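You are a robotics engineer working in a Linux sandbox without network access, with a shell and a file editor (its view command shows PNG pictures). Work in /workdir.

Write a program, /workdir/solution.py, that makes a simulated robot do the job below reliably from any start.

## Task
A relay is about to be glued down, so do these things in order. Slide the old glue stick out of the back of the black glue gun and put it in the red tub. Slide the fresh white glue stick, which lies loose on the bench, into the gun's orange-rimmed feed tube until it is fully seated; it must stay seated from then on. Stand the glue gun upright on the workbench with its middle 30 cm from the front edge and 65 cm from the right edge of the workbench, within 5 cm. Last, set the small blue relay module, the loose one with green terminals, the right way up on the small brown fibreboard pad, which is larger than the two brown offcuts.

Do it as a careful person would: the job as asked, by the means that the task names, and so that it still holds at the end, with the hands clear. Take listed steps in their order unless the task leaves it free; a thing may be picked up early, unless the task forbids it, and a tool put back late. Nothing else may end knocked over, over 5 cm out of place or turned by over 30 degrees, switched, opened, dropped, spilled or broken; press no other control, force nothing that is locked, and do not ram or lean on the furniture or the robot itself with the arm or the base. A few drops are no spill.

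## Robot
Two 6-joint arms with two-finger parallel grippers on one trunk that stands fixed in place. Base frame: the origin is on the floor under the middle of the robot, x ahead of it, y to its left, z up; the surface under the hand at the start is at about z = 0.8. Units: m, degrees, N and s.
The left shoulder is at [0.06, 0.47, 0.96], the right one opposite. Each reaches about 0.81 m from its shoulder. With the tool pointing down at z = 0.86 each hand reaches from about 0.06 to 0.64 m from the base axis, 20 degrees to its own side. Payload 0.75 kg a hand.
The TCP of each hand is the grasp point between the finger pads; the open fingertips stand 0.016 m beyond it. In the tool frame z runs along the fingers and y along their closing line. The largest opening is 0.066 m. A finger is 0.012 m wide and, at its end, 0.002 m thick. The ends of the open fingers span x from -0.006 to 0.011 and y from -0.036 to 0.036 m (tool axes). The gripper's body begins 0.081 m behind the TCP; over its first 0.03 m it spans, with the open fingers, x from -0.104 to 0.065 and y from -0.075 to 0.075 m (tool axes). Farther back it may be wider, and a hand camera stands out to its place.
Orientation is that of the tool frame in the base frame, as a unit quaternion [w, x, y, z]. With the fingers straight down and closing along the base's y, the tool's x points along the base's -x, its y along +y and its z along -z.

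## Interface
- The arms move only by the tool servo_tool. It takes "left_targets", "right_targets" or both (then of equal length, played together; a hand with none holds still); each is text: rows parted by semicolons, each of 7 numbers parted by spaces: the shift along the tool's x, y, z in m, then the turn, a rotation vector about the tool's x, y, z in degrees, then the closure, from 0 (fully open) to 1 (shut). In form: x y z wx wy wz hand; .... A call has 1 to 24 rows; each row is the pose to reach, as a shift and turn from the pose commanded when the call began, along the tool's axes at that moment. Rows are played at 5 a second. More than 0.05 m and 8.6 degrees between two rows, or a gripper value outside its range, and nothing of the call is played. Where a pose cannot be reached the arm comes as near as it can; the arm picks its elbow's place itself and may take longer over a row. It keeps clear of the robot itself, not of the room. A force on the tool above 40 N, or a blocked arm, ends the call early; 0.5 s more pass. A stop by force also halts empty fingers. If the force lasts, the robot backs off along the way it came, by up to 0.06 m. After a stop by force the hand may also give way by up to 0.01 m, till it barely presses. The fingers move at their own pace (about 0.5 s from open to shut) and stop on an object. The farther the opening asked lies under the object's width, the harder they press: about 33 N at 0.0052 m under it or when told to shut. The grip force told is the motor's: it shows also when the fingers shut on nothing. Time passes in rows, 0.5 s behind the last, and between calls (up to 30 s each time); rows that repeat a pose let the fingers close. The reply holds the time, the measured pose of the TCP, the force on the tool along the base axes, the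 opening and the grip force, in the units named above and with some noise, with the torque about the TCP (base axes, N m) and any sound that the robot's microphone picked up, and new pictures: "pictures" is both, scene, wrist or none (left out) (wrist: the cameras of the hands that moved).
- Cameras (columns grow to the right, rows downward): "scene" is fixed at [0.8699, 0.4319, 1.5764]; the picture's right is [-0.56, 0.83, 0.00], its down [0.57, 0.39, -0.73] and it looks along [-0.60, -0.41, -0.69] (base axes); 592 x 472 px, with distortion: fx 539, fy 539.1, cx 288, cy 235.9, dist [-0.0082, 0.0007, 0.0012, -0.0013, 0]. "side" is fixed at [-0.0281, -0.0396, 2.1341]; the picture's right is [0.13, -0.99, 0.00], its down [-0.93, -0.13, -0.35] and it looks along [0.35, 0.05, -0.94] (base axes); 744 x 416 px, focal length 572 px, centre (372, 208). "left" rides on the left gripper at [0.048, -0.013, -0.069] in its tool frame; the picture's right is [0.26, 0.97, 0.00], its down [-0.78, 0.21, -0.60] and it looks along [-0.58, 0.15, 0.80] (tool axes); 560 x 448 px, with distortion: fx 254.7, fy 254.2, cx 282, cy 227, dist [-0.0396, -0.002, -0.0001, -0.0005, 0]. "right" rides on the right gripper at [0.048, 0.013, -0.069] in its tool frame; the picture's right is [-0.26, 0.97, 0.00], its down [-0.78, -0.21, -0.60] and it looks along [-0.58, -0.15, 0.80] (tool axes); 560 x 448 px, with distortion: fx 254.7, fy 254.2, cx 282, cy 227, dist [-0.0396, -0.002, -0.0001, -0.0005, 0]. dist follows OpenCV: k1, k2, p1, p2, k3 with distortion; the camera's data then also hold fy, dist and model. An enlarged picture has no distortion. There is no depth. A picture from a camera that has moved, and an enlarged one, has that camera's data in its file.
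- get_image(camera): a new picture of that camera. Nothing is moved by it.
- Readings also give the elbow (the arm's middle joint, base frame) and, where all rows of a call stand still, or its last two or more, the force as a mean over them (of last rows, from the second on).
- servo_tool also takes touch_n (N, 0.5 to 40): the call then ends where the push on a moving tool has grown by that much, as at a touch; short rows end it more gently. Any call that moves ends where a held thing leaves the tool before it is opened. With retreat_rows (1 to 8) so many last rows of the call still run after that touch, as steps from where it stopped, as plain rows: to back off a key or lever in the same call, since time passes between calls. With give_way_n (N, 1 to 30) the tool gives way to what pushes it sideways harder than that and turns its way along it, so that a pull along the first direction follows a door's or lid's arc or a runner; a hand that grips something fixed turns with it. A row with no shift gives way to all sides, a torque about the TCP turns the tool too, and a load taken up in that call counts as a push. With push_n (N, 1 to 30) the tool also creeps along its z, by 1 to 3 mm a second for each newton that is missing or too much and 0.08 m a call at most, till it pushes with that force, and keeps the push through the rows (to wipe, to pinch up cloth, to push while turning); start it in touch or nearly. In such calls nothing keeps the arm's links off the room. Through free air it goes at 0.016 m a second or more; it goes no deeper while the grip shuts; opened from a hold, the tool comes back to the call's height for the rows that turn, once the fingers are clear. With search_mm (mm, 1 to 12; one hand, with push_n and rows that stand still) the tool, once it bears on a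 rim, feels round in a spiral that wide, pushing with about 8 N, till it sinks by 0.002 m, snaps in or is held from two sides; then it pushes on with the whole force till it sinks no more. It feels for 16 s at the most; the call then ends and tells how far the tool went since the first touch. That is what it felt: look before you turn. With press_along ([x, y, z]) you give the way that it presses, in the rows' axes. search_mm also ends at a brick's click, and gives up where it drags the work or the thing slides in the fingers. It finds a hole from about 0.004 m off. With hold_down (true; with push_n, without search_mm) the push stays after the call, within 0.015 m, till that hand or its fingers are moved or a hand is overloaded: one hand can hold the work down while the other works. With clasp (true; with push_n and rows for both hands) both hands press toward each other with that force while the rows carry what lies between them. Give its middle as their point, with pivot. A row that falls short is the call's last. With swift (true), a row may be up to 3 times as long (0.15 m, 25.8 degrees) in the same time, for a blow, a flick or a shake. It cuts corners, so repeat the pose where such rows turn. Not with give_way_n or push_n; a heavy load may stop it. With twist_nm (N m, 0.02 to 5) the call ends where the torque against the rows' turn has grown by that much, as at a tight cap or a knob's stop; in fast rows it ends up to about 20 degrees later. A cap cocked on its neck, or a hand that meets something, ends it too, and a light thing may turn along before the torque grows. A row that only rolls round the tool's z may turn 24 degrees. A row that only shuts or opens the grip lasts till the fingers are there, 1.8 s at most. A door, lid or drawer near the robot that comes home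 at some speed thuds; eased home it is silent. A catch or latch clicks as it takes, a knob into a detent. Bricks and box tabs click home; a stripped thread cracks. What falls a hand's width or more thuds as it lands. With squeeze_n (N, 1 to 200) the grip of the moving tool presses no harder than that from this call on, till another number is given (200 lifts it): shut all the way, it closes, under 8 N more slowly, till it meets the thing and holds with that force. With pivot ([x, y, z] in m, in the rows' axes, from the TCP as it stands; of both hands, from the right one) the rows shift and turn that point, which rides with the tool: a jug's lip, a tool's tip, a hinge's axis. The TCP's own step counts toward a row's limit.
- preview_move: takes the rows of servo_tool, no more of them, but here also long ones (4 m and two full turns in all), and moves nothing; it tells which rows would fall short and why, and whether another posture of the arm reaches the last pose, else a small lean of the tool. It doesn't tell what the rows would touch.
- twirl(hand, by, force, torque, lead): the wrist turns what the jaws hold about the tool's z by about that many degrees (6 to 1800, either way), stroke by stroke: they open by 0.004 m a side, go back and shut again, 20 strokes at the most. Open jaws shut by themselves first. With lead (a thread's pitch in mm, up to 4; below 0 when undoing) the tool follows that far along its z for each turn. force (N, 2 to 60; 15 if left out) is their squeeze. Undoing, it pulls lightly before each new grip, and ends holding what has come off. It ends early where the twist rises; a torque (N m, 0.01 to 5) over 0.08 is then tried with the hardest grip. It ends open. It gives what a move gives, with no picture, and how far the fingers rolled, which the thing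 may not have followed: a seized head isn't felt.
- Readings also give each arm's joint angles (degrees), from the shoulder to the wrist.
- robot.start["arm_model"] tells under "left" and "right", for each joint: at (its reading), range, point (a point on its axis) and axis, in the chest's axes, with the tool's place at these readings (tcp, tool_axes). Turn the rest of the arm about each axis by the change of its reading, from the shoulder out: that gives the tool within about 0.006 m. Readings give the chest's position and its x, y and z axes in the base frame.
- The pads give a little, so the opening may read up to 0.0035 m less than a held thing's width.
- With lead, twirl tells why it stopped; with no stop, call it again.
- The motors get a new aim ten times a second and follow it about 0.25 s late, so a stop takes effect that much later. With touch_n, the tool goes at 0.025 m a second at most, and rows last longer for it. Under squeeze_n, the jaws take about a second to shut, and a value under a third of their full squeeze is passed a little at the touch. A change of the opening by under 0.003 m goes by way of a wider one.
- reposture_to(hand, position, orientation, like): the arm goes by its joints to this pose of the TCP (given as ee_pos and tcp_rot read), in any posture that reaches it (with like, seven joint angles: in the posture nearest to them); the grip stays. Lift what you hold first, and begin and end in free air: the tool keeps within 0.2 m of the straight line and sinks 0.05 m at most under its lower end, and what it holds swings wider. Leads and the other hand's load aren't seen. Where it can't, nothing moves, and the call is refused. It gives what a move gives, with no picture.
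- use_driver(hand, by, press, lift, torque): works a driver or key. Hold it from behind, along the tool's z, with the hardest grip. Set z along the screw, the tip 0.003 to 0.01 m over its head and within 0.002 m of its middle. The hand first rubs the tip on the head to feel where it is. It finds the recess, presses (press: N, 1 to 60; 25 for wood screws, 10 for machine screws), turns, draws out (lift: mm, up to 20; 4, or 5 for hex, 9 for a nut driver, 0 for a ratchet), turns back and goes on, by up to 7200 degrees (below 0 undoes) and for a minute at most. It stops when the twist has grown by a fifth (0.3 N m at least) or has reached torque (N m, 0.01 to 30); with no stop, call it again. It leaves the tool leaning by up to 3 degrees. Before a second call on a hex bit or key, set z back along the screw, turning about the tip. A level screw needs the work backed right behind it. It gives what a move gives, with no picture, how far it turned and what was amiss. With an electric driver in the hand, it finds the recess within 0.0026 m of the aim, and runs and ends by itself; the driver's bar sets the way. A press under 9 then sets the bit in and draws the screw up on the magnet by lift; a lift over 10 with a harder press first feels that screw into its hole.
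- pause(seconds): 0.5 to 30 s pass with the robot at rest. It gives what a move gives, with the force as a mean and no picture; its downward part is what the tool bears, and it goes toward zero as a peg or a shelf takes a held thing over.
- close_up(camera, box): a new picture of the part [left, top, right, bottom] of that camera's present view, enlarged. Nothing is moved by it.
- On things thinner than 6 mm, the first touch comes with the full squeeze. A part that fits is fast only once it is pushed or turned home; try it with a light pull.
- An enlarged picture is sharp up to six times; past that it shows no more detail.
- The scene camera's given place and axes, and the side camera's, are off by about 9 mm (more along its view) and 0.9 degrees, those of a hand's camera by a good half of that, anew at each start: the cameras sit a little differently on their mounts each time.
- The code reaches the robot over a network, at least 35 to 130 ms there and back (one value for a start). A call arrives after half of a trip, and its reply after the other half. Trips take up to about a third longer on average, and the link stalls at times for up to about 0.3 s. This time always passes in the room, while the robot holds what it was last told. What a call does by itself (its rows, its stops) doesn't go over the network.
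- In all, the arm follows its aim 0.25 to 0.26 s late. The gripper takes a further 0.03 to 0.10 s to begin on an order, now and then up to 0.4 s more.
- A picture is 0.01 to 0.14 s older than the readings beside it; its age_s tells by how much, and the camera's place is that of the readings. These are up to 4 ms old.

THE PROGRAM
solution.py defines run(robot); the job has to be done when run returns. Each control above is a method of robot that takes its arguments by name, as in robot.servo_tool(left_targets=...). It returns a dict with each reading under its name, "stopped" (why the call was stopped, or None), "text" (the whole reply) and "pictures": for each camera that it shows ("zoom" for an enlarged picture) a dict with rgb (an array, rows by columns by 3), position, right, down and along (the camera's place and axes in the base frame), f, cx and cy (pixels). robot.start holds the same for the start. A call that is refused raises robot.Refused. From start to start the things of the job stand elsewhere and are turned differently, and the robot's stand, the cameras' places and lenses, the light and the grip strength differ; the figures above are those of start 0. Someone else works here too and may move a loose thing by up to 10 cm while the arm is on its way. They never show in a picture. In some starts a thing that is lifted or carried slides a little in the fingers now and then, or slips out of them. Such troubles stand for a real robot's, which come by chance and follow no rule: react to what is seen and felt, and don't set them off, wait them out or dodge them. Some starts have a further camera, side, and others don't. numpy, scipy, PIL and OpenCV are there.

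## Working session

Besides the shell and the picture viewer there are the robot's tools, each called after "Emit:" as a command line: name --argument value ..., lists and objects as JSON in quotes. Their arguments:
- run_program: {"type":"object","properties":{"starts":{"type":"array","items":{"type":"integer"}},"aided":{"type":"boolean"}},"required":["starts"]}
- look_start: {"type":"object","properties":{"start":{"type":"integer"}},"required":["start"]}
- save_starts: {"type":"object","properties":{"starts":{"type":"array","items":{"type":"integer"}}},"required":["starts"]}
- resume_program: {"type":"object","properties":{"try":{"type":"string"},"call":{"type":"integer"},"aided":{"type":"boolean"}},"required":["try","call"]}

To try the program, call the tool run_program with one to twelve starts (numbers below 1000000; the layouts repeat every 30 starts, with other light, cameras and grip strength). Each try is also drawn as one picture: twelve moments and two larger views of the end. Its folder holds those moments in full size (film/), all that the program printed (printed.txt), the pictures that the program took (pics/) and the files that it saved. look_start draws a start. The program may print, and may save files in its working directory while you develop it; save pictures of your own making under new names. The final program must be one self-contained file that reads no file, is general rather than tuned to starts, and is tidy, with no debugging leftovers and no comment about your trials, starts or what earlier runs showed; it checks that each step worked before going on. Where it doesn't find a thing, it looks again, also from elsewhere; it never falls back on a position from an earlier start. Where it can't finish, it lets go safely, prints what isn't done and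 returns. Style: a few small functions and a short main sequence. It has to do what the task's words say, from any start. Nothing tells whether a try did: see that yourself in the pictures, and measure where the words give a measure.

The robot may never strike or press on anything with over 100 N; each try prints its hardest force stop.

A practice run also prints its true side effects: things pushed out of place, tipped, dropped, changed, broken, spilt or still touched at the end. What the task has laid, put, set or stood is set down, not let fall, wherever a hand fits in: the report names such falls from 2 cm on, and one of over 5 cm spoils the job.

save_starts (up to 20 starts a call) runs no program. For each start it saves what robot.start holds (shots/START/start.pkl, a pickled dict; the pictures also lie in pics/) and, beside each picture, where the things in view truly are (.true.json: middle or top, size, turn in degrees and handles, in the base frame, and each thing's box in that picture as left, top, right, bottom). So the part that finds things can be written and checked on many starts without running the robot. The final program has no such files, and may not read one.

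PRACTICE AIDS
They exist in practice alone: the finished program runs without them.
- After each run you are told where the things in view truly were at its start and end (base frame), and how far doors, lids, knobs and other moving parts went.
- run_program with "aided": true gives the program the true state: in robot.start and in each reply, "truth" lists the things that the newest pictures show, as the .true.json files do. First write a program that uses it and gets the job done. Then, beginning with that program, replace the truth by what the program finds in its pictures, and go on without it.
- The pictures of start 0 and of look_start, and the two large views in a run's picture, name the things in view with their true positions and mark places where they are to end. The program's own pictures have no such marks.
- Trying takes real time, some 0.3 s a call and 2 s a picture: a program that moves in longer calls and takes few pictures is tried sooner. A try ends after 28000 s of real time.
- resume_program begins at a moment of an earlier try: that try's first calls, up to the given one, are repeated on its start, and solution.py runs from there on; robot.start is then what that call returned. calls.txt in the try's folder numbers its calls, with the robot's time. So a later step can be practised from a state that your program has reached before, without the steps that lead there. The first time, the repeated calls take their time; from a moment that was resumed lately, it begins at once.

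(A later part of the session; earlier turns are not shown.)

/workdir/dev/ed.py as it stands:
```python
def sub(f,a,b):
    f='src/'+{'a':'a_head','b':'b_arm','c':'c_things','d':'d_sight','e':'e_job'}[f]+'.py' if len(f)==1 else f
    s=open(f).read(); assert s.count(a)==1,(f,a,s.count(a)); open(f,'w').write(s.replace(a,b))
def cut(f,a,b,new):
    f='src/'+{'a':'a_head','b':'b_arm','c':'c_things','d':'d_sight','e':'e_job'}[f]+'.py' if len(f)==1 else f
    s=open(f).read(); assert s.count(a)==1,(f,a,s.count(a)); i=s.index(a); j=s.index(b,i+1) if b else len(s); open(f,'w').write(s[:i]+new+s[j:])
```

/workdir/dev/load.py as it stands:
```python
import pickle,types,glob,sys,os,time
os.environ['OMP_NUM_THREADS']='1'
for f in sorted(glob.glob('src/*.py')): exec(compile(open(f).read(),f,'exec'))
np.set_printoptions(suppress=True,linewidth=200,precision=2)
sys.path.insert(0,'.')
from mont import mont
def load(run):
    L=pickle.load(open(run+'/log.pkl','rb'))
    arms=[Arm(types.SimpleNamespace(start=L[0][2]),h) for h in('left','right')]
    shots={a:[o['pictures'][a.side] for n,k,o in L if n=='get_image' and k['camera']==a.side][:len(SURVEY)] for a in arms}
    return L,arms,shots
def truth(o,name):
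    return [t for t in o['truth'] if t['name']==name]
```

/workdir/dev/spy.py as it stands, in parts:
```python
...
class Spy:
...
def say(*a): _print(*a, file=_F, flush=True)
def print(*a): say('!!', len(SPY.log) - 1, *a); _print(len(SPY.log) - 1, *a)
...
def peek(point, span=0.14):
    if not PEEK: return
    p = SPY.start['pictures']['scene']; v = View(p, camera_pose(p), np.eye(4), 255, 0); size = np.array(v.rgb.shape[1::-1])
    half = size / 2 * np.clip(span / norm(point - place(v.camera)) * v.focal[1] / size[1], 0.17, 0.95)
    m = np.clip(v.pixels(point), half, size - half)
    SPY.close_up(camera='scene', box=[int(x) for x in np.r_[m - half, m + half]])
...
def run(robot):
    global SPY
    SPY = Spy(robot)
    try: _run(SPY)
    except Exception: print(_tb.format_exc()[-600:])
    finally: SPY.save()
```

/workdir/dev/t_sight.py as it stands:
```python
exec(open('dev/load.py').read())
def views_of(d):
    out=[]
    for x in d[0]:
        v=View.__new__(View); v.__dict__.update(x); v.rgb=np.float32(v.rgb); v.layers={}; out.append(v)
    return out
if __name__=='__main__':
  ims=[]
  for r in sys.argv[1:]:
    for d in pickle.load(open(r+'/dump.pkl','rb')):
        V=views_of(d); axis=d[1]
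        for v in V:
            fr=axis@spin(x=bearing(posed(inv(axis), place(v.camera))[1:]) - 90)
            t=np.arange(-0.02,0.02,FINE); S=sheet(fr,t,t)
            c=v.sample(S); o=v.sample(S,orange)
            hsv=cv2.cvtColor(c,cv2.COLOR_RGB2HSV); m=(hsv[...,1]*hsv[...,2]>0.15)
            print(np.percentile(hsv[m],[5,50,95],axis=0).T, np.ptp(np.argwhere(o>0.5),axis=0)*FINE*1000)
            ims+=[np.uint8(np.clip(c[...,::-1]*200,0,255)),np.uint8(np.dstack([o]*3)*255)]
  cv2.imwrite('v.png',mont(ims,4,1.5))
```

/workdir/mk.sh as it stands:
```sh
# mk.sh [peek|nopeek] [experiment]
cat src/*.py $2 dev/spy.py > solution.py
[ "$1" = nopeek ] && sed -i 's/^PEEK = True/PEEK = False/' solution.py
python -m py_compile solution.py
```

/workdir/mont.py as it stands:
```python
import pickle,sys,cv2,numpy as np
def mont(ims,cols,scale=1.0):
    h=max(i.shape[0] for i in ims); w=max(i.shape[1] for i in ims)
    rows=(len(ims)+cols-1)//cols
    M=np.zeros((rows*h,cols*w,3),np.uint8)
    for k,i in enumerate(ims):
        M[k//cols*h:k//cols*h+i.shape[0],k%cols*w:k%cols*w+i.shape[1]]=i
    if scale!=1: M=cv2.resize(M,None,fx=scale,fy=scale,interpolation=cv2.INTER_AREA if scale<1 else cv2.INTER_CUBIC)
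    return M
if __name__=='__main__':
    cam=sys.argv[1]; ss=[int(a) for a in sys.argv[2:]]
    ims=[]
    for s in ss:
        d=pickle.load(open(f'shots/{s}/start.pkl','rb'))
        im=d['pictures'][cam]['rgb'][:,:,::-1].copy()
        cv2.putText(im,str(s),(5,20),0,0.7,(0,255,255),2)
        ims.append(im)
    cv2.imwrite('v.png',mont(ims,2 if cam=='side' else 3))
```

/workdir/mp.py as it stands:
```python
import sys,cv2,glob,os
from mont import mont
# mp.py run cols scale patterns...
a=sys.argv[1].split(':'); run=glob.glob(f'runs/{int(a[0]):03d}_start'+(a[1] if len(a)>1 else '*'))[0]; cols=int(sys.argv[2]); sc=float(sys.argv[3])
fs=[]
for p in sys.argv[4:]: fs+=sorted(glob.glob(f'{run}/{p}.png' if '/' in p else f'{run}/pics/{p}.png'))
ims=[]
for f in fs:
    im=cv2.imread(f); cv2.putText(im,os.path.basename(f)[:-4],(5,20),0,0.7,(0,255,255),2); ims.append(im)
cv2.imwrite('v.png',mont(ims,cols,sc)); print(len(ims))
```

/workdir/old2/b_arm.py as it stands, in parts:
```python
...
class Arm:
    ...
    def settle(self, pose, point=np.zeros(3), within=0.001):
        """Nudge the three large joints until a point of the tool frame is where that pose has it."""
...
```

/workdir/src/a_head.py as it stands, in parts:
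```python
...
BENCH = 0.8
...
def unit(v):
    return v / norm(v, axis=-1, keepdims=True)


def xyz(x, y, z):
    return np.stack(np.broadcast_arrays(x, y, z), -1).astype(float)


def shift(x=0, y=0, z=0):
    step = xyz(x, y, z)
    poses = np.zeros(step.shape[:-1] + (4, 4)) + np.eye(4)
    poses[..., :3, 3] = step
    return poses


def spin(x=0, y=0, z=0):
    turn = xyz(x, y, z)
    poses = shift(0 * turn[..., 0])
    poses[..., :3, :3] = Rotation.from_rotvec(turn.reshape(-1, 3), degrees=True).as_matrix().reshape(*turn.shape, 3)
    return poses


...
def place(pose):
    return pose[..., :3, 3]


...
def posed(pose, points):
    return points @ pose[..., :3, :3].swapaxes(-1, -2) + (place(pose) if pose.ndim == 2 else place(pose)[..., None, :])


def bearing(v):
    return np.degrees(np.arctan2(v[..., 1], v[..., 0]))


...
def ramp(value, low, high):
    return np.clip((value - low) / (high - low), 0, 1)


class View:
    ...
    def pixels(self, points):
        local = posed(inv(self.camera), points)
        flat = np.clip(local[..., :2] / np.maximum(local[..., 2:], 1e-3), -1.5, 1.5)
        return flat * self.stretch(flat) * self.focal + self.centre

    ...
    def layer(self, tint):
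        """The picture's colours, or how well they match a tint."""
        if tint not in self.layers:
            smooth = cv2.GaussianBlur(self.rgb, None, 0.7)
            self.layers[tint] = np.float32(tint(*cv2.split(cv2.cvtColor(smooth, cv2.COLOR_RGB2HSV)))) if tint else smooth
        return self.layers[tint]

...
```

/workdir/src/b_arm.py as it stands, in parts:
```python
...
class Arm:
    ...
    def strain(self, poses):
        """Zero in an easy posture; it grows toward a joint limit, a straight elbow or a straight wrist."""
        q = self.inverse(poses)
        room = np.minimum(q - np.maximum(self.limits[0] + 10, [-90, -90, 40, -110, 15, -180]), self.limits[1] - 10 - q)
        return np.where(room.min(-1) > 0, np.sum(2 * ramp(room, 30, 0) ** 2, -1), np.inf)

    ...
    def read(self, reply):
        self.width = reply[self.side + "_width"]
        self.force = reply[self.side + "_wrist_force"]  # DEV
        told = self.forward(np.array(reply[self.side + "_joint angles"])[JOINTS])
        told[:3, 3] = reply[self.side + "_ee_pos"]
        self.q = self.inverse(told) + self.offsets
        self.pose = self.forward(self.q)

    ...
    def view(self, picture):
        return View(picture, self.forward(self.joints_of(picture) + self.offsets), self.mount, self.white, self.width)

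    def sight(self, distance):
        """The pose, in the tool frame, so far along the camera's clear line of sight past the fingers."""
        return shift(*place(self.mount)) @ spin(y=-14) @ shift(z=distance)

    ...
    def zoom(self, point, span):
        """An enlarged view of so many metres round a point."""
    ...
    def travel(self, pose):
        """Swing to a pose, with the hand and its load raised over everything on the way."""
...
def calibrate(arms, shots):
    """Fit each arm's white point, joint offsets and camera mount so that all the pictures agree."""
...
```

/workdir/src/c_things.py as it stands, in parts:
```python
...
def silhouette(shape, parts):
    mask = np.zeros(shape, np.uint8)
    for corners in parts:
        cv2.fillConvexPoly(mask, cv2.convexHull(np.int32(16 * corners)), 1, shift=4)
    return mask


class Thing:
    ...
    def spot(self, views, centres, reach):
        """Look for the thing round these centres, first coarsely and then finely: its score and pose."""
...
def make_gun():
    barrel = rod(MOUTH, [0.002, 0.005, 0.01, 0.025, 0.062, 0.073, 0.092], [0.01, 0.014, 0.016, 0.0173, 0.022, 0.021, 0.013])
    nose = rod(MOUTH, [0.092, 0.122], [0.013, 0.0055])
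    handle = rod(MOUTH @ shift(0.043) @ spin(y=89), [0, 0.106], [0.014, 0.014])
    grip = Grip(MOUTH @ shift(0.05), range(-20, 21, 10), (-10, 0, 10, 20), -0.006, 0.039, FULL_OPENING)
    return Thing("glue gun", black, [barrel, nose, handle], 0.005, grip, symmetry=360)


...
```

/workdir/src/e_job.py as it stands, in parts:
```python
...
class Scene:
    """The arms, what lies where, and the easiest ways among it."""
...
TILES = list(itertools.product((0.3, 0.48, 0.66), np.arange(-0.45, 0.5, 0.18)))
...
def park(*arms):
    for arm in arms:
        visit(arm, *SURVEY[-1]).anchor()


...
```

```bash
cd /workdir && cat > dev/t_ref.py <<'EOF'
exec(open('dev/t_sight.py').read().split("if __name__")[0])
def overlay(v,gun,pose,size=300):
    P=[v.pixels(posed(pose,p)) for p in gun.parts]; A=np.vstack(P); c=(A.max(0)+A.min(0))/2; k=size/(1.3*np.ptp(A,axis=0).max())
    im=cv2.warpAffine(np.uint8(np.clip(v.rgb[...,::-1],0,1.2)**0.7*220),np.array([[k,0,size/2-k*c[0]],[0,k,size/2-k*c[1]]]),(size,size))
    m=silhouette((size,size),[(p-c)*k+size/2 for p in P]); cv2.drawContours(im,cv2.findContours(m,0,1)[0],-1,(0,255,0))
    return im
def cases(*pat):
    for f in sorted(sum([glob.glob(f'runs/{p}/settle.pkl') for p in pat],[])):
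        for n,d in enumerate(pickle.load(open(f,'rb'))): yield f.split('/')[1],n,views_of(d),d[1],d[2],d[3]
if __name__=='__main__':
    gun=make_gun(); ims=[]
    for r,n,V,pose,t,what in cases(sys.argv[1]):
        if str(n) in sys.argv[2:]:
            print(n,what,t['tilt'],len(V)); ims+=[overlay(v,gun,pose) for v in (V+V)[:3]]
    cv2.imwrite('v.png',mont(ims,6,0.9))
EOF
python dev/t_ref.py 018_start29 0 1 6 8 9 11 12 3
```

```text
0 confirm 0 2
1 refined 1 3
3 refined 1 3
6 refined 1 3
8 refined 1 3
9 refined 1 3
11 refined 7 3
12 refined 7 3
```

View /workdir/v.png

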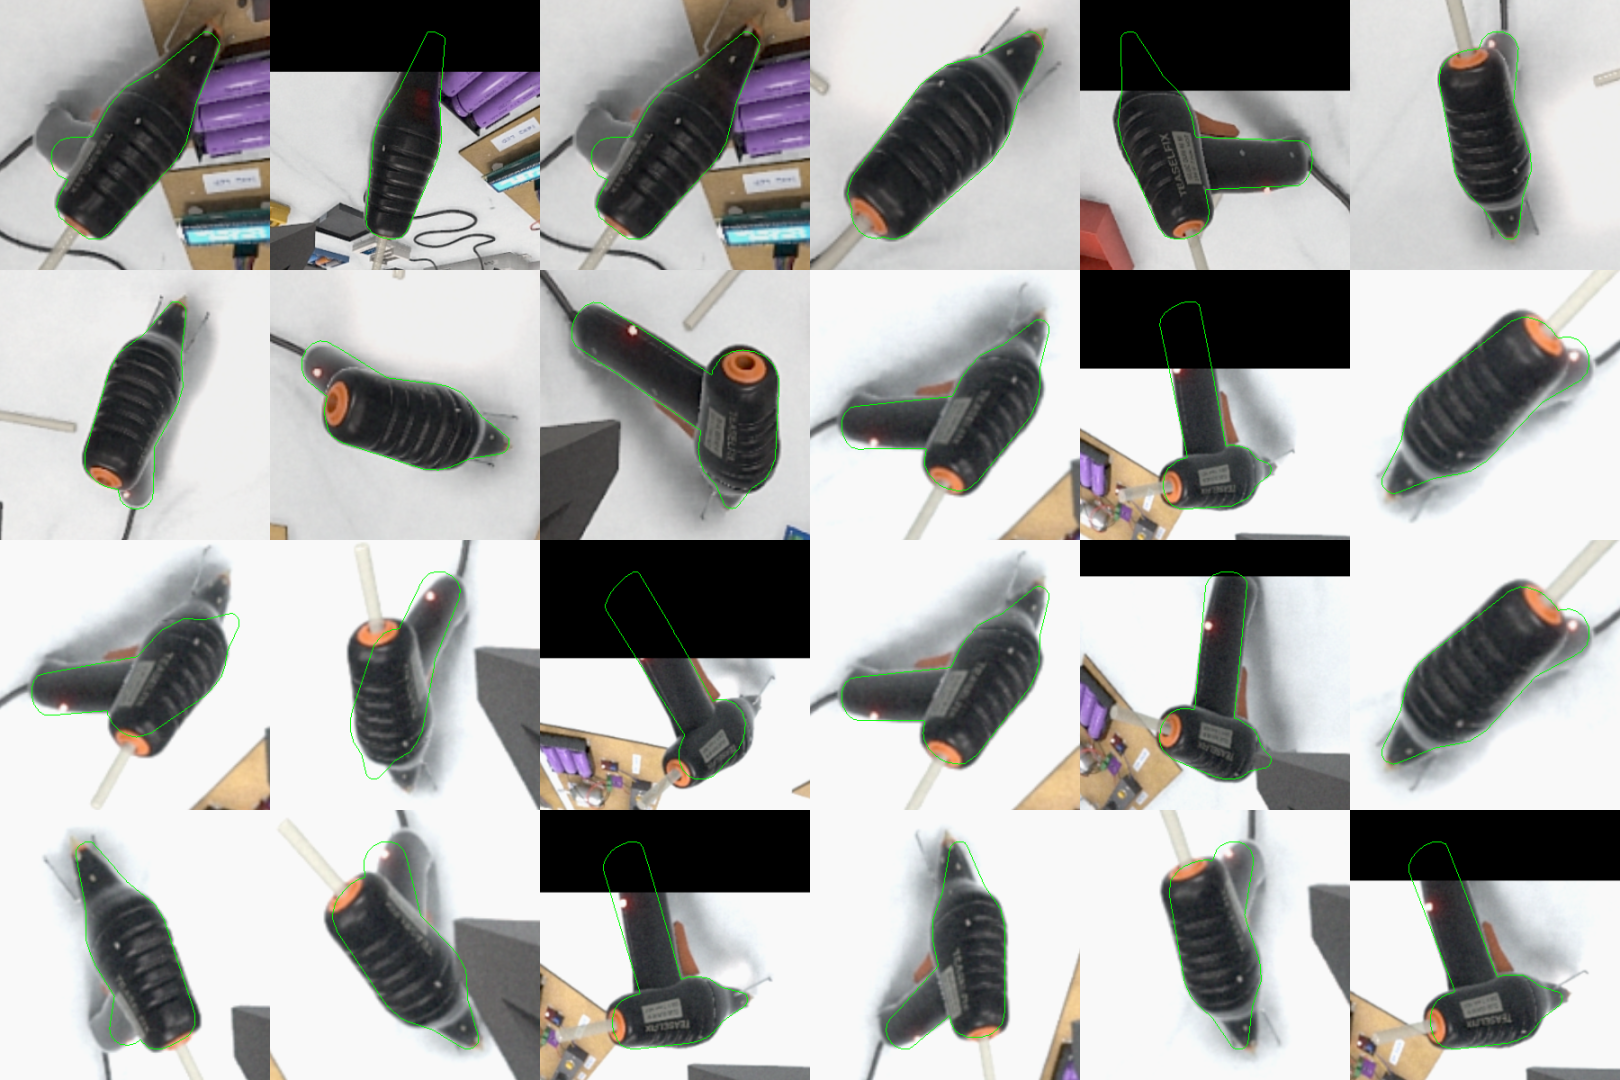

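```bash
cd /workdir && cat > dev/t_ref2.py <<'EOF'
__name__='x'; exec(open('dev/t_ref.py').read())
gun=make_gun()
def dark(h,s,v): return ramp(v,0.75,0.5)*ramp(s*v,0.14,0.07)
def dark2(h,s,v): return ramp(v,0.9,0.3)
def fit(V,pose,mode):
    moved=lambda x: pose @ shift(x[0] / 1000, x[1] / 1000,0.06) @ spin(z=x[2]) @ spin(x=x[3])@shift(z=-0.06)
    L=[v.layer({'a':dark,'b':dark,'c':dark2,'d':black}[mode]) for v in V]
    def f(x):
        tot=(x[3]/100)**2
        for v,l in zip(V,L):
            m=silhouette(l.shape,[v.pixels(posed(moved(x),p)) for p in gun.parts])
            k=np.ones((7,7),np.uint8)
            if mode=='a': tot-=cv2.mean(l,m)[0]-cv2.mean(l,cv2.dilate(m,k)-m)[0]
            else: tot-=cv2.mean(l,m-cv2.erode(m,k))[0]-cv2.mean(l,cv2.dilate(m,k)-m)[0]
        return tot
    return moved(minimize(f,np.zeros(4),method='Nelder-Mead',options={"initial_simplex": 5 * np.eye(5, 4) - 1, "xatol": 0.1,'fatol':1e-3}).x)
t0=time.time()
for r,n,V,pose,t,what in cases(*sys.argv[1:]):
    p0=gun.spot(V[:1],[place(pose)],0.03)[1]
    out=[]
    for mode in 'abcd':
        p=fit(V,p0,mode); out.append(f"{(bearing(p[:,0])-t['yaw']+180)%360-180:5.1f} {np.degrees(np.arcsin(p[2,1])):5.1f} |")
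    print(r[9:],n,what[:3],len(V),t['tilt'],*out)
print(time.time()-t0)
EOF
python dev/t_ref2.py '018*'
```

```text
1 0 con 2 0  -3.1   2.7 |  -0.2  -0.6 |   0.3  -1.0 |   1.9  -2.0 |
1 1 con 2 0  -2.9   1.5 |   0.8  -0.3 |   0.4  -1.2 |   2.2  -1.6 |
1 2 con 2 0  -2.9   2.4 |   0.6  -0.2 |   0.0  -1.7 |  -1.0  -0.2 |
1 3 con 2 0  -3.1   2.2 |   0.0  -0.2 |   0.6  -1.0 |   8.8  -7.7 |
1 4 con 2 0  -3.3   1.7 |   0.4  -1.0 |   0.1  -1.6 |   1.8  -2.2 |
1 5 con 2 0  -1.9   0.8 |   0.9  -0.1 |   0.4  -2.3 |   2.7  -3.0 |
1 6 con 2 0  -1.8   2.0 |   0.5  -0.6 |  -0.3  -1.2 |   4.3  -4.1 |
1 7 ref 3 1  -1.8   0.7 |  -2.1   0.4 |  -1.8   0.7 |  -2.2   0.8 |
1 8 ref 3 1  -4.7   4.3 |  -1.5   0.7 |  -1.8   0.8 |  -2.0   0.8 |
1 9 ref 3 1  -4.2  -1.8 |  -1.5  -0.3 |  -0.9   0.0 |  -0.9   0.5 |
1 10 ref 3 1  -1.7   0.2 |  -1.6   0.3 |  -1.4   0.2 |  -1.7   0.7 |
1 11 con 2 1  -3.8  -0.7 |  -3.3  -1.7 |  -3.4  -0.7 |  -4.0  -0.0 |
1 12 ref 3 1   0.7  -1.6 |  -0.6  -1.2 |   0.9  -2.1 |   1.4  -2.0 |
2 0 con 2 0   1.1  -0.2 |   0.6  -0.5 |   0.7  -0.4 |   1.0  -0.1 |
2 1 ref 3 1  -0.5   0.4 |  -1.1   1.0 |  -0.9   0.5 |  -0.9   1.4 |
2 2 ref 3 1   0.2   0.5 |   0.2   0.6 |   0.1   0.5 |  -0.1   0.6 |
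2 3 ref 3 1  -0.8   1.1 |  -1.2   0.3 |  -1.1   0.9 |  -1.3   1.6 |
2 4 ref 3 1  -1.3   1.3 |  -0.9   1.1 |  -0.8   1.4 |  -2.0   2.2 |
2 5 con 2 1   1.0  -0.0 |   0.3   0.3 |   0.8  -0.4 |   2.9  -1.6 |
2 6 ref 3 1   0.4   0.2 |   0.6  -0.1 |   0.4   0.1 |  -1.8   1.3 |
2 7 ref 3 1   0.4   0.0 |  -0.3   0.1 |   0.7   0.0 |   1.2  -0.7 |
29 0 con 2 0   1.3  -1.2 |   2.0  -1.8 |   2.4  -1.4 |   2.6  -2.6 |
29 1 ref 3 1   1.2   0.2 |   1.8  -0.6 |   1.9  -0.4 |   1.0  -0.7 |
29 2 ref 3 1   0.6  -0.5 |  -0.5   0.9 |  -0.7   0.5 |  -1.0   0.9 |
29 3 ref 3 1   0.4  -0.6 |   0.6   0.4 |   0.3   0.4 |  -0.3   0.4 |
29 4 ref 3 1  -0.2  -0.6 |   0.9  -0.9 |   0.1   0.3 |  -0.5   0.9 |
29 5 con 2 1   1.1  -0.2 |   1.1  -0.1 |   0.7  -0.2 |   2.0  -0.9 |
29 6 ref 3 1   2.7  -1.3 |   2.6  -1.6 |   1.6  -1.6 |   1.1  -2.4 |
29 7 con 4 1   1.4  -1.0 |   2.2  -2.1 |   2.5  -1.9 |   2.1  -2.5 |
29 8 ref 3 1   2.0  -0.8 |   1.2  -1.5 |   1.5  -1.5 |   1.4  -3.5 |
29 9 ref 3 1   1.3  -0.8 |   1.3  -1.5 |   0.0  -1.2 |   0.1  -1.6 |
29 10 con 4 1   1.8  -1.3 |   1.6  -1.2 |   0.8  -1.0 |   0.1  -0.6 |
29 11 ref 3 7   2.2   5.7 |   2.0   4.1 |   2.6   4.5 |   1.7   4.2 |
29 12 ref 3 7   2.1   5.5 |   1.5   4.7 |   0.8   5.2 |   0.7   4.7 |
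6 0 con 2 0  -0.4   0.1 |   0.2  -1.1 |   0.6  -0.9 |   0.9  -1.9 |
6 1 con 2 0  -1.3  -0.4 |  -0.1  -1.2 |   0.3  -1.1 |   1.8  -2.4 |
6 2 ref 3 1  -2.7   1.0 |  -2.9   0.5 |  -2.8   0.3 |  -2.8   1.0 |
6 3 ref 3 1  -6.0   2.3 |  -2.1   0.5 |  -2.2   0.7 |  -2.5   1.0 |
6 4 ref 3 1  -1.9  -0.2 |  -1.3   0.9 |  -2.1  -0.1 |  -2.2   1.1 |
6 5 ref 3 1  -1.0  -0.1 |  -0.0  -0.3 |  -1.0  -0.3 |  -0.4  -0.7 |
6 6 con 2 1  -1.4   0.3 |  -0.5  -0.7 |  -2.0   0.9 |  -2.2   1.3 |
6 7 ref 3 1   0.4  -0.5 |  -1.0   0.4 |  -1.9   0.6 |  -2.1   1.2 |
6 8 ref 3 1   1.7  -1.3 |  -2.0   0.1 |   0.7  -1.3 |  -2.8   1.5 |
40.360103130340576
```

```bash
cd /workdir && cat > dev/x_lean.py <<'EOF'
def run(robot):
    scene = Scene(robot); park(*scene.arms)
    g = shift(0.515, -0.022, BENCH) @ spin(z=165)
    for arm in scene.arms:
        for eye in [(0.33, 0.03 + 0.03 * arm.sign, 0.93), (0.47, 0.16 * arm.sign, 0.99)]:
            d = unit(posed(g, xyz(0, 0, 0.02)) - eye)
            hand = shift(*eye) @ spin(z=bearing(d)) @ spin(y=np.degrees(np.arccos(d[2]))) @ inv(arm.sight(0))
            hand = shift(*eye) @ spin(z=bearing(d)) @ spin(y=np.degrees(np.arccos(d[2])) + 25) @ spin(z=180) @ inv(shift(*place(arm.mount))) if not np.isfinite(arm.strain(hand)) else hand
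            say(arm.side, arm.strain(hand), place(hand))
            if np.isfinite(arm.strain(hand)):
                arm.travel(hand)
                arm.zoom(posed(g, xyz(0.05, 0, 0.01)), 0.08); arm.zoom(posed(g, xyz(-0.06, 0, 0.01)), 0.08)
        park(arm)
    peek(posed(g, xyz(0.05, 0, 0.01)), 0.08); peek(posed(g, xyz(-0.06, 0, 0.01)), 0.08)
EOF
sh mk.sh peek dev/x_lean.py; tail -3 runs/018_start29/calls.txt | cut -c1-200
```

```text
479 800.2 s reposture_to
480 805.0 s servo_tool
481 805.8 s reposture_to
```

Emit:
resume_program --try "018_start29" --call 481 --aided true

```text
start 29: the program ran to its end; ended at 806 s after 0 calls; force stops 0; side effects: none; picture: runs/019_start29/film.png
truly, at the start (base frame, m): hot glue stick middle [0.621, 0.096, 0.904], turned 113.0 degrees; spent cell tub middle [0.278, -0.198, 0.82], turned -75.0 degrees; hot glue stick middle [0.413, -0.096, 0.804], turned 83.0 degrees; glue gun feed tube top [0.608, 0.125, 0.866], turned -96.0 degrees; glue gun middle [0.619, 0.101, 0.86], turned 113.0 degrees; workbench middle [0.67, 0.21, 0.4], turned -90.0 degrees; relay module middle [0.255, 0.036, 0.808], turned 101.0 degrees; fibreboard mounting pad middle [0.282, 0.129, 0.803], turned -97.0 degrees; fibreboard offcut middle [0.53, 0.55, 0.801], turned -20.0 degrees; wired circuit board middle [0.61, 0.7, 0.81], turned -84.0 degrees; heatproof board middle [0.61, 0.69, 0.802], turned -90.0 degrees; test button middle [0.566, -0.239, 0.823], slid to -0.0 (shut 0.0, open 0.002); cap middle [0.365, -0.5, 0.929], turned -90.0 degrees; cell tester middle [0.58, -0.21, 0.815], turned -90.0 degrees
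truly, at the end (base frame, m): hot glue stick middle [0.278, -0.198, 0.806], turned 73.0 degrees; spent cell tub middle [0.278, -0.198, 0.82], turned -76.0 degrees; hot glue stick middle [0.518, -0.021, 0.904], turned 173.0 degrees; glue gun feed tube top [0.486, -0.017, 0.865], turned -48.0 degrees; glue gun middle [0.511, -0.025, 0.859], turned 165.0 degrees; workbench middle [0.67, 0.21, 0.4], turned -90.0 degrees; relay module middle [0.284, 0.129, 0.814], turned -38.0 degrees; fibreboard mounting pad middle [0.282, 0.129, 0.803], turned -97.0 degrees; cap middle [0.365, -0.5, 0.929], turned -90.0 degrees; bottle of rinse water middle [0.365, -0.5, 0.868], turned -90.0 degrees; flux cleaning toothbrush middle [0.275, -0.55, 0.808], turned -82.0 degrees; lab beaker middle [0.38, -0.605, 0.847], turned -90.0 degrees; load switch middle [0.538, 0.4, 0.824], turned to -12.0 degrees (shut -12.0, open 12.0); charge switch middle [0.538, 0.355, 0.824], turned to -12.0 degrees (shut -12.0, open 12.0); fibreboard offcut middle [0.53, 0.55, 0.801], turned -20.0 degrees; speed dial middle [0.538, 0.305, 0.829], turned to 0.0 degrees (shut 0.0, open 240.0)
truly, parts that move: test button slides from 0 (shut) to 2 (open) mm: -0 at the start, -0 to -0 on the way, -0 at the end; load switch turns from -12 (shut) to 12 (open) degrees: -12 at the start, -12 to -12 on the way, -12 at the end; charge switch turns from -12 (shut) to 12 (open) degrees: -12 at the start, -12 to -12 on the way, -12 at the end; speed dial turns from 0 (shut) to 240 (open) degrees: 0 at the start, 0 to 0 on the way, 0 at the end; fan test button slides from 0 (shut) to 2 (open) mm: -0 at the start, -0 to -0 on the way, -0 at the end
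0 Traceback (most recent call last):
  File "solution.py", line 1161, in run
    try: _run(SPY)
         ~~~~^^^^^
  File "solution.py", line 1110, in run
    scene = Scene(robot); park(*scene.arms)
  File "solution.py", line 614, in __init__
    self.arms = left, right = Arm(robot, "left"), Arm(robot, "right")
                              ~~~^^^^^^^^^^^^^^^
  File "solution.py", line 154, in __init__
    model, self.picture = robot.start["arm_model"][side], robot.start["pictures"][side]
                                                          ~~~~~~~~~~~~~~~~~~~~~~~^^^^^^
KeyError: 'left'
```

```bash
cd /workdir && python - <<'EOF'
exec(open('dev/ed.py').read())
sub('dev/spy.py','''    SPY = Spy(robot)
''','''    SPY = Spy(robot)
    for c in ('left', 'right', 'scene'):
        if c not in SPY.start['pictures']: SPY.start['pictures'][c] = robot.get_image(camera=c)['pictures'][c]
''')
EOF
sh mk.sh peek dev/x_lean.py
```

```text
(no output)
```

Emit:
resume_program --try "018_start29" --call 481 --aided true

```text
start 29: the program ran to its end; ended at 833 s after 23 calls; force stops 0; side effects: none; picture: runs/020_start29/film.png
truly, at the start (base frame, m): hot glue stick middle [0.621, 0.096, 0.904], turned 113.0 degrees; spent cell tub middle [0.278, -0.198, 0.82], turned -75.0 degrees; hot glue stick middle [0.413, -0.096, 0.804], turned 83.0 degrees; glue gun feed tube top [0.608, 0.125, 0.866], turned -96.0 degrees; glue gun middle [0.619, 0.101, 0.86], turned 113.0 degrees; workbench middle [0.67, 0.21, 0.4], turned -90.0 degrees; relay module middle [0.255, 0.036, 0.808], turned 101.0 degrees; fibreboard mounting pad middle [0.282, 0.129, 0.803], turned -97.0 degrees; fibreboard offcut middle [0.53, 0.55, 0.801], turned -20.0 degrees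; wired circuit board middle [0.61, 0.7, 0.81], turned -84.0 degrees; heatproof board middle [0.61, 0.69, 0.802], turned -90.0 degrees; test button middle [0.566, -0.239, 0.823], slid to -0.0 (shut 0.0, open 0.002); cap middle [0.365, -0.5, 0.929], turned -90.0 degrees; cell tester middle [0.58, -0.21, 0.815], turned -90.0 degrees
truly, at the end (base frame, m): hot glue stick middle [0.278, -0.198, 0.806], turned 73.0 degrees; spent cell tub middle [0.278, -0.198, 0.82], turned -76.0 degrees; hot glue stick middle [0.518, -0.021, 0.904], turned 173.0 degrees; glue gun feed tube top [0.486, -0.017, 0.865], turned -48.0 degrees; glue gun middle [0.511, -0.025, 0.859], turned 165.0 degrees; workbench middle [0.67, 0.21, 0.4], turned -90.0 degrees; relay module middle [0.284, 0.129, 0.814], turned -38.0 degrees; fibreboard mounting pad middle [0.282, 0.129, 0.803], turned -97.0 degrees; cap middle [0.365, -0.5, 0.929], turned -90.0 degrees; bottle of rinse water middle [0.365, -0.5, 0.868], turned -90.0 degrees; flux cleaning toothbrush middle [0.275, -0.55, 0.808], turned -82.0 degrees; lab beaker middle [0.38, -0.605, 0.847], turned -90.0 degrees; load switch middle [0.538, 0.4, 0.824], turned to -12.0 degrees (shut -12.0, open 12.0); charge switch middle [0.538, 0.355, 0.824], turned to -12.0 degrees (shut -12.0, open 12.0); fibreboard offcut middle [0.53, 0.55, 0.801], turned -20.0 degrees; speed dial middle [0.538, 0.305, 0.829], turned to 0.0 degrees (shut 0.0, open 240.0)
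truly, parts that move: test button slides from 0 (shut) to 2 (open) mm: -0 at the start, -0 to -0 on the way, -0 at the end; load switch turns from -12 (shut) to 12 (open) degrees: -12 at the start, -12 to -12 on the way, -12 at the end; charge switch turns from -12 (shut) to 12 (open) degrees: -12 at the start, -12 to -12 on the way, -12 at the end; speed dial turns from 0 (shut) to 240 (open) degrees: 0 at the start, 0 to 0 on the way, 0 at the end; glue gun trigger turns from 0 (shut) to 16 (open) degrees: -0 at the start, -0 to -0 on the way, -0 at the end; fan test button slides from 0 (shut) to 2 (open) mm: -0 at the start, -0 to -0 on the way, -0 at the end
```

```bash
cd /workdir && cat runs/020_start29/say.txt; python mp.py 20 4 0.7 '*zoom'
```

```text
left 0.4700150873512014 [0.4 0.  0.9]
left 0.0004398589528072106 [0.5 0.1 1. ]
right 0.1192276883133833 [ 0.4 -0.   0.9]
right 0.04450614844159093 [ 0.5 -0.1  0.9]
10
```

View /workdir/v.png

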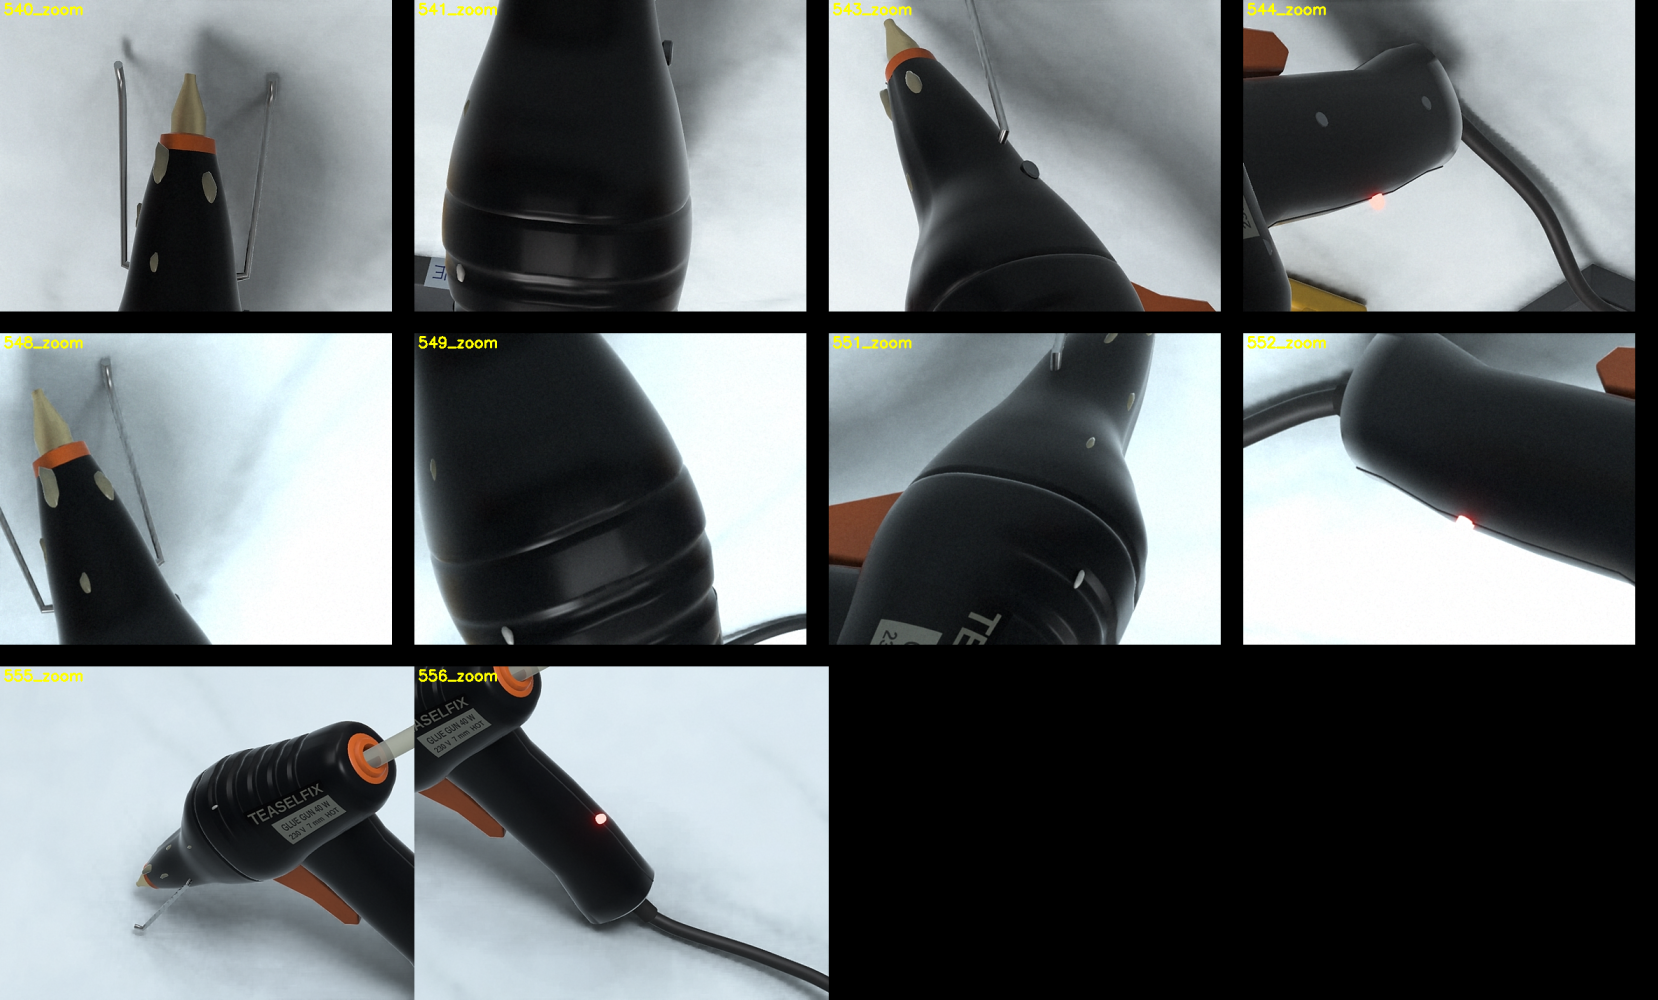

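```bash
cd /workdir && cat > dev/t_margin.py <<'EOF'
exec(open('dev/load.py').read())
for r in sys.argv[1:]:
    L,arms,shots=load(r); calibrate(arms,shots); V=[a.view(p) for a in arms for p in shots[a]]
    S=Scene(types.SimpleNamespace(start=L[0][2])); out=[]
    for th in S.things:
        F=sorted([th.spot(V,[t],0.1) for t in TILES],key=lambda f:-f[0]); th.pose=F[0][1]
        o=[f for f in F if norm(place(f[1]-F[0][1]))>0.09][0]
        out.append(f'{th.name[:4]} {F[0][0]:.2f}/{o[0]:.2f}@{place(o[1])[:2]}')
    print(r[9:],*out,flush=True)
EOF
(python dev/t_margin.py runs/018_start1 runs/018_start2 runs/018_start6 runs/015_start3 > /tmp/m1 &  python dev/t_margin.py runs/018_start29 runs/015_start4 runs/015_start5 runs/014_start0 > /tmp/m2; wait; cat /tmp/m1 /tmp/m2)
```

```text
start1 glue 0.52/0.23@[0.77 0.24] tub 0.69/0.04@[0.65 0.24] fres 0.45/0.19@[0.26 0.45] rela 0.57/0.32@[ 0.71 -0.36] pad 0.65/0.44@[0.59 0.15]
start2 glue 0.56/0.32@[ 0.2  -0.12] tub 0.71/0.04@[0.59 0.18] fres 0.59/0.23@[ 0.21 -0.41] rela 0.62/0.26@[ 0.66 -0.48] pad 0.69/0.39@[0.57 0.11]
start6 glue 0.54/0.24@[ 0.18 -0.15] tub 0.74/0.03@[0.65 0.29] fres 0.50/0.26@[ 0.33 -0.56] rela 0.57/0.33@[ 0.7  -0.32] pad 0.68/0.42@[0.6 0.2]
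start3 glue 0.54/0.30@[ 0.2  -0.12] tub 0.65/0.04@[0.6  0.24] fres 0.55/0.21@[0.21 0.2 ] rela 0.66/0.30@[ 0.66 -0.36] pad 0.72/0.43@[0.54 0.16]
start29 glue 0.54/0.27@[0.76 0.25] tub 0.66/0.04@[0.61 0.24] fres 0.37/0.16@[0.21 0.47] rela 0.57/0.33@[ 0.66 -0.36] pad 0.72/0.42@[0.65 0.24]
start4 glue 0.56/0.29@[0.74 0.23] tub 0.63/0.04@[0.59 0.24] fres 0.52/0.19@[ 0.21 -0.18] rela 0.62/0.26@[ 0.65 -0.43] pad 0.70/0.41@[0.64 0.24]
start5 glue 0.56/0.28@[0.2  0.14] tub 0.71/0.04@[0.6  0.29] fres 0.49/0.20@[0.21 0.22] rela 0.53/0.33@[ 0.66 -0.31] pad 0.67/0.42@[0.55 0.21]
start0 glue 0.55/0.27@[0.2  0.13] tub 0.68/0.03@[0.59 0.29] fres 0.44/0.19@[ 0.21 -0.08] rela 0.64/0.33@[ 0.66 -0.31] pad 0.70/0.41@[0.54 0.21]
```

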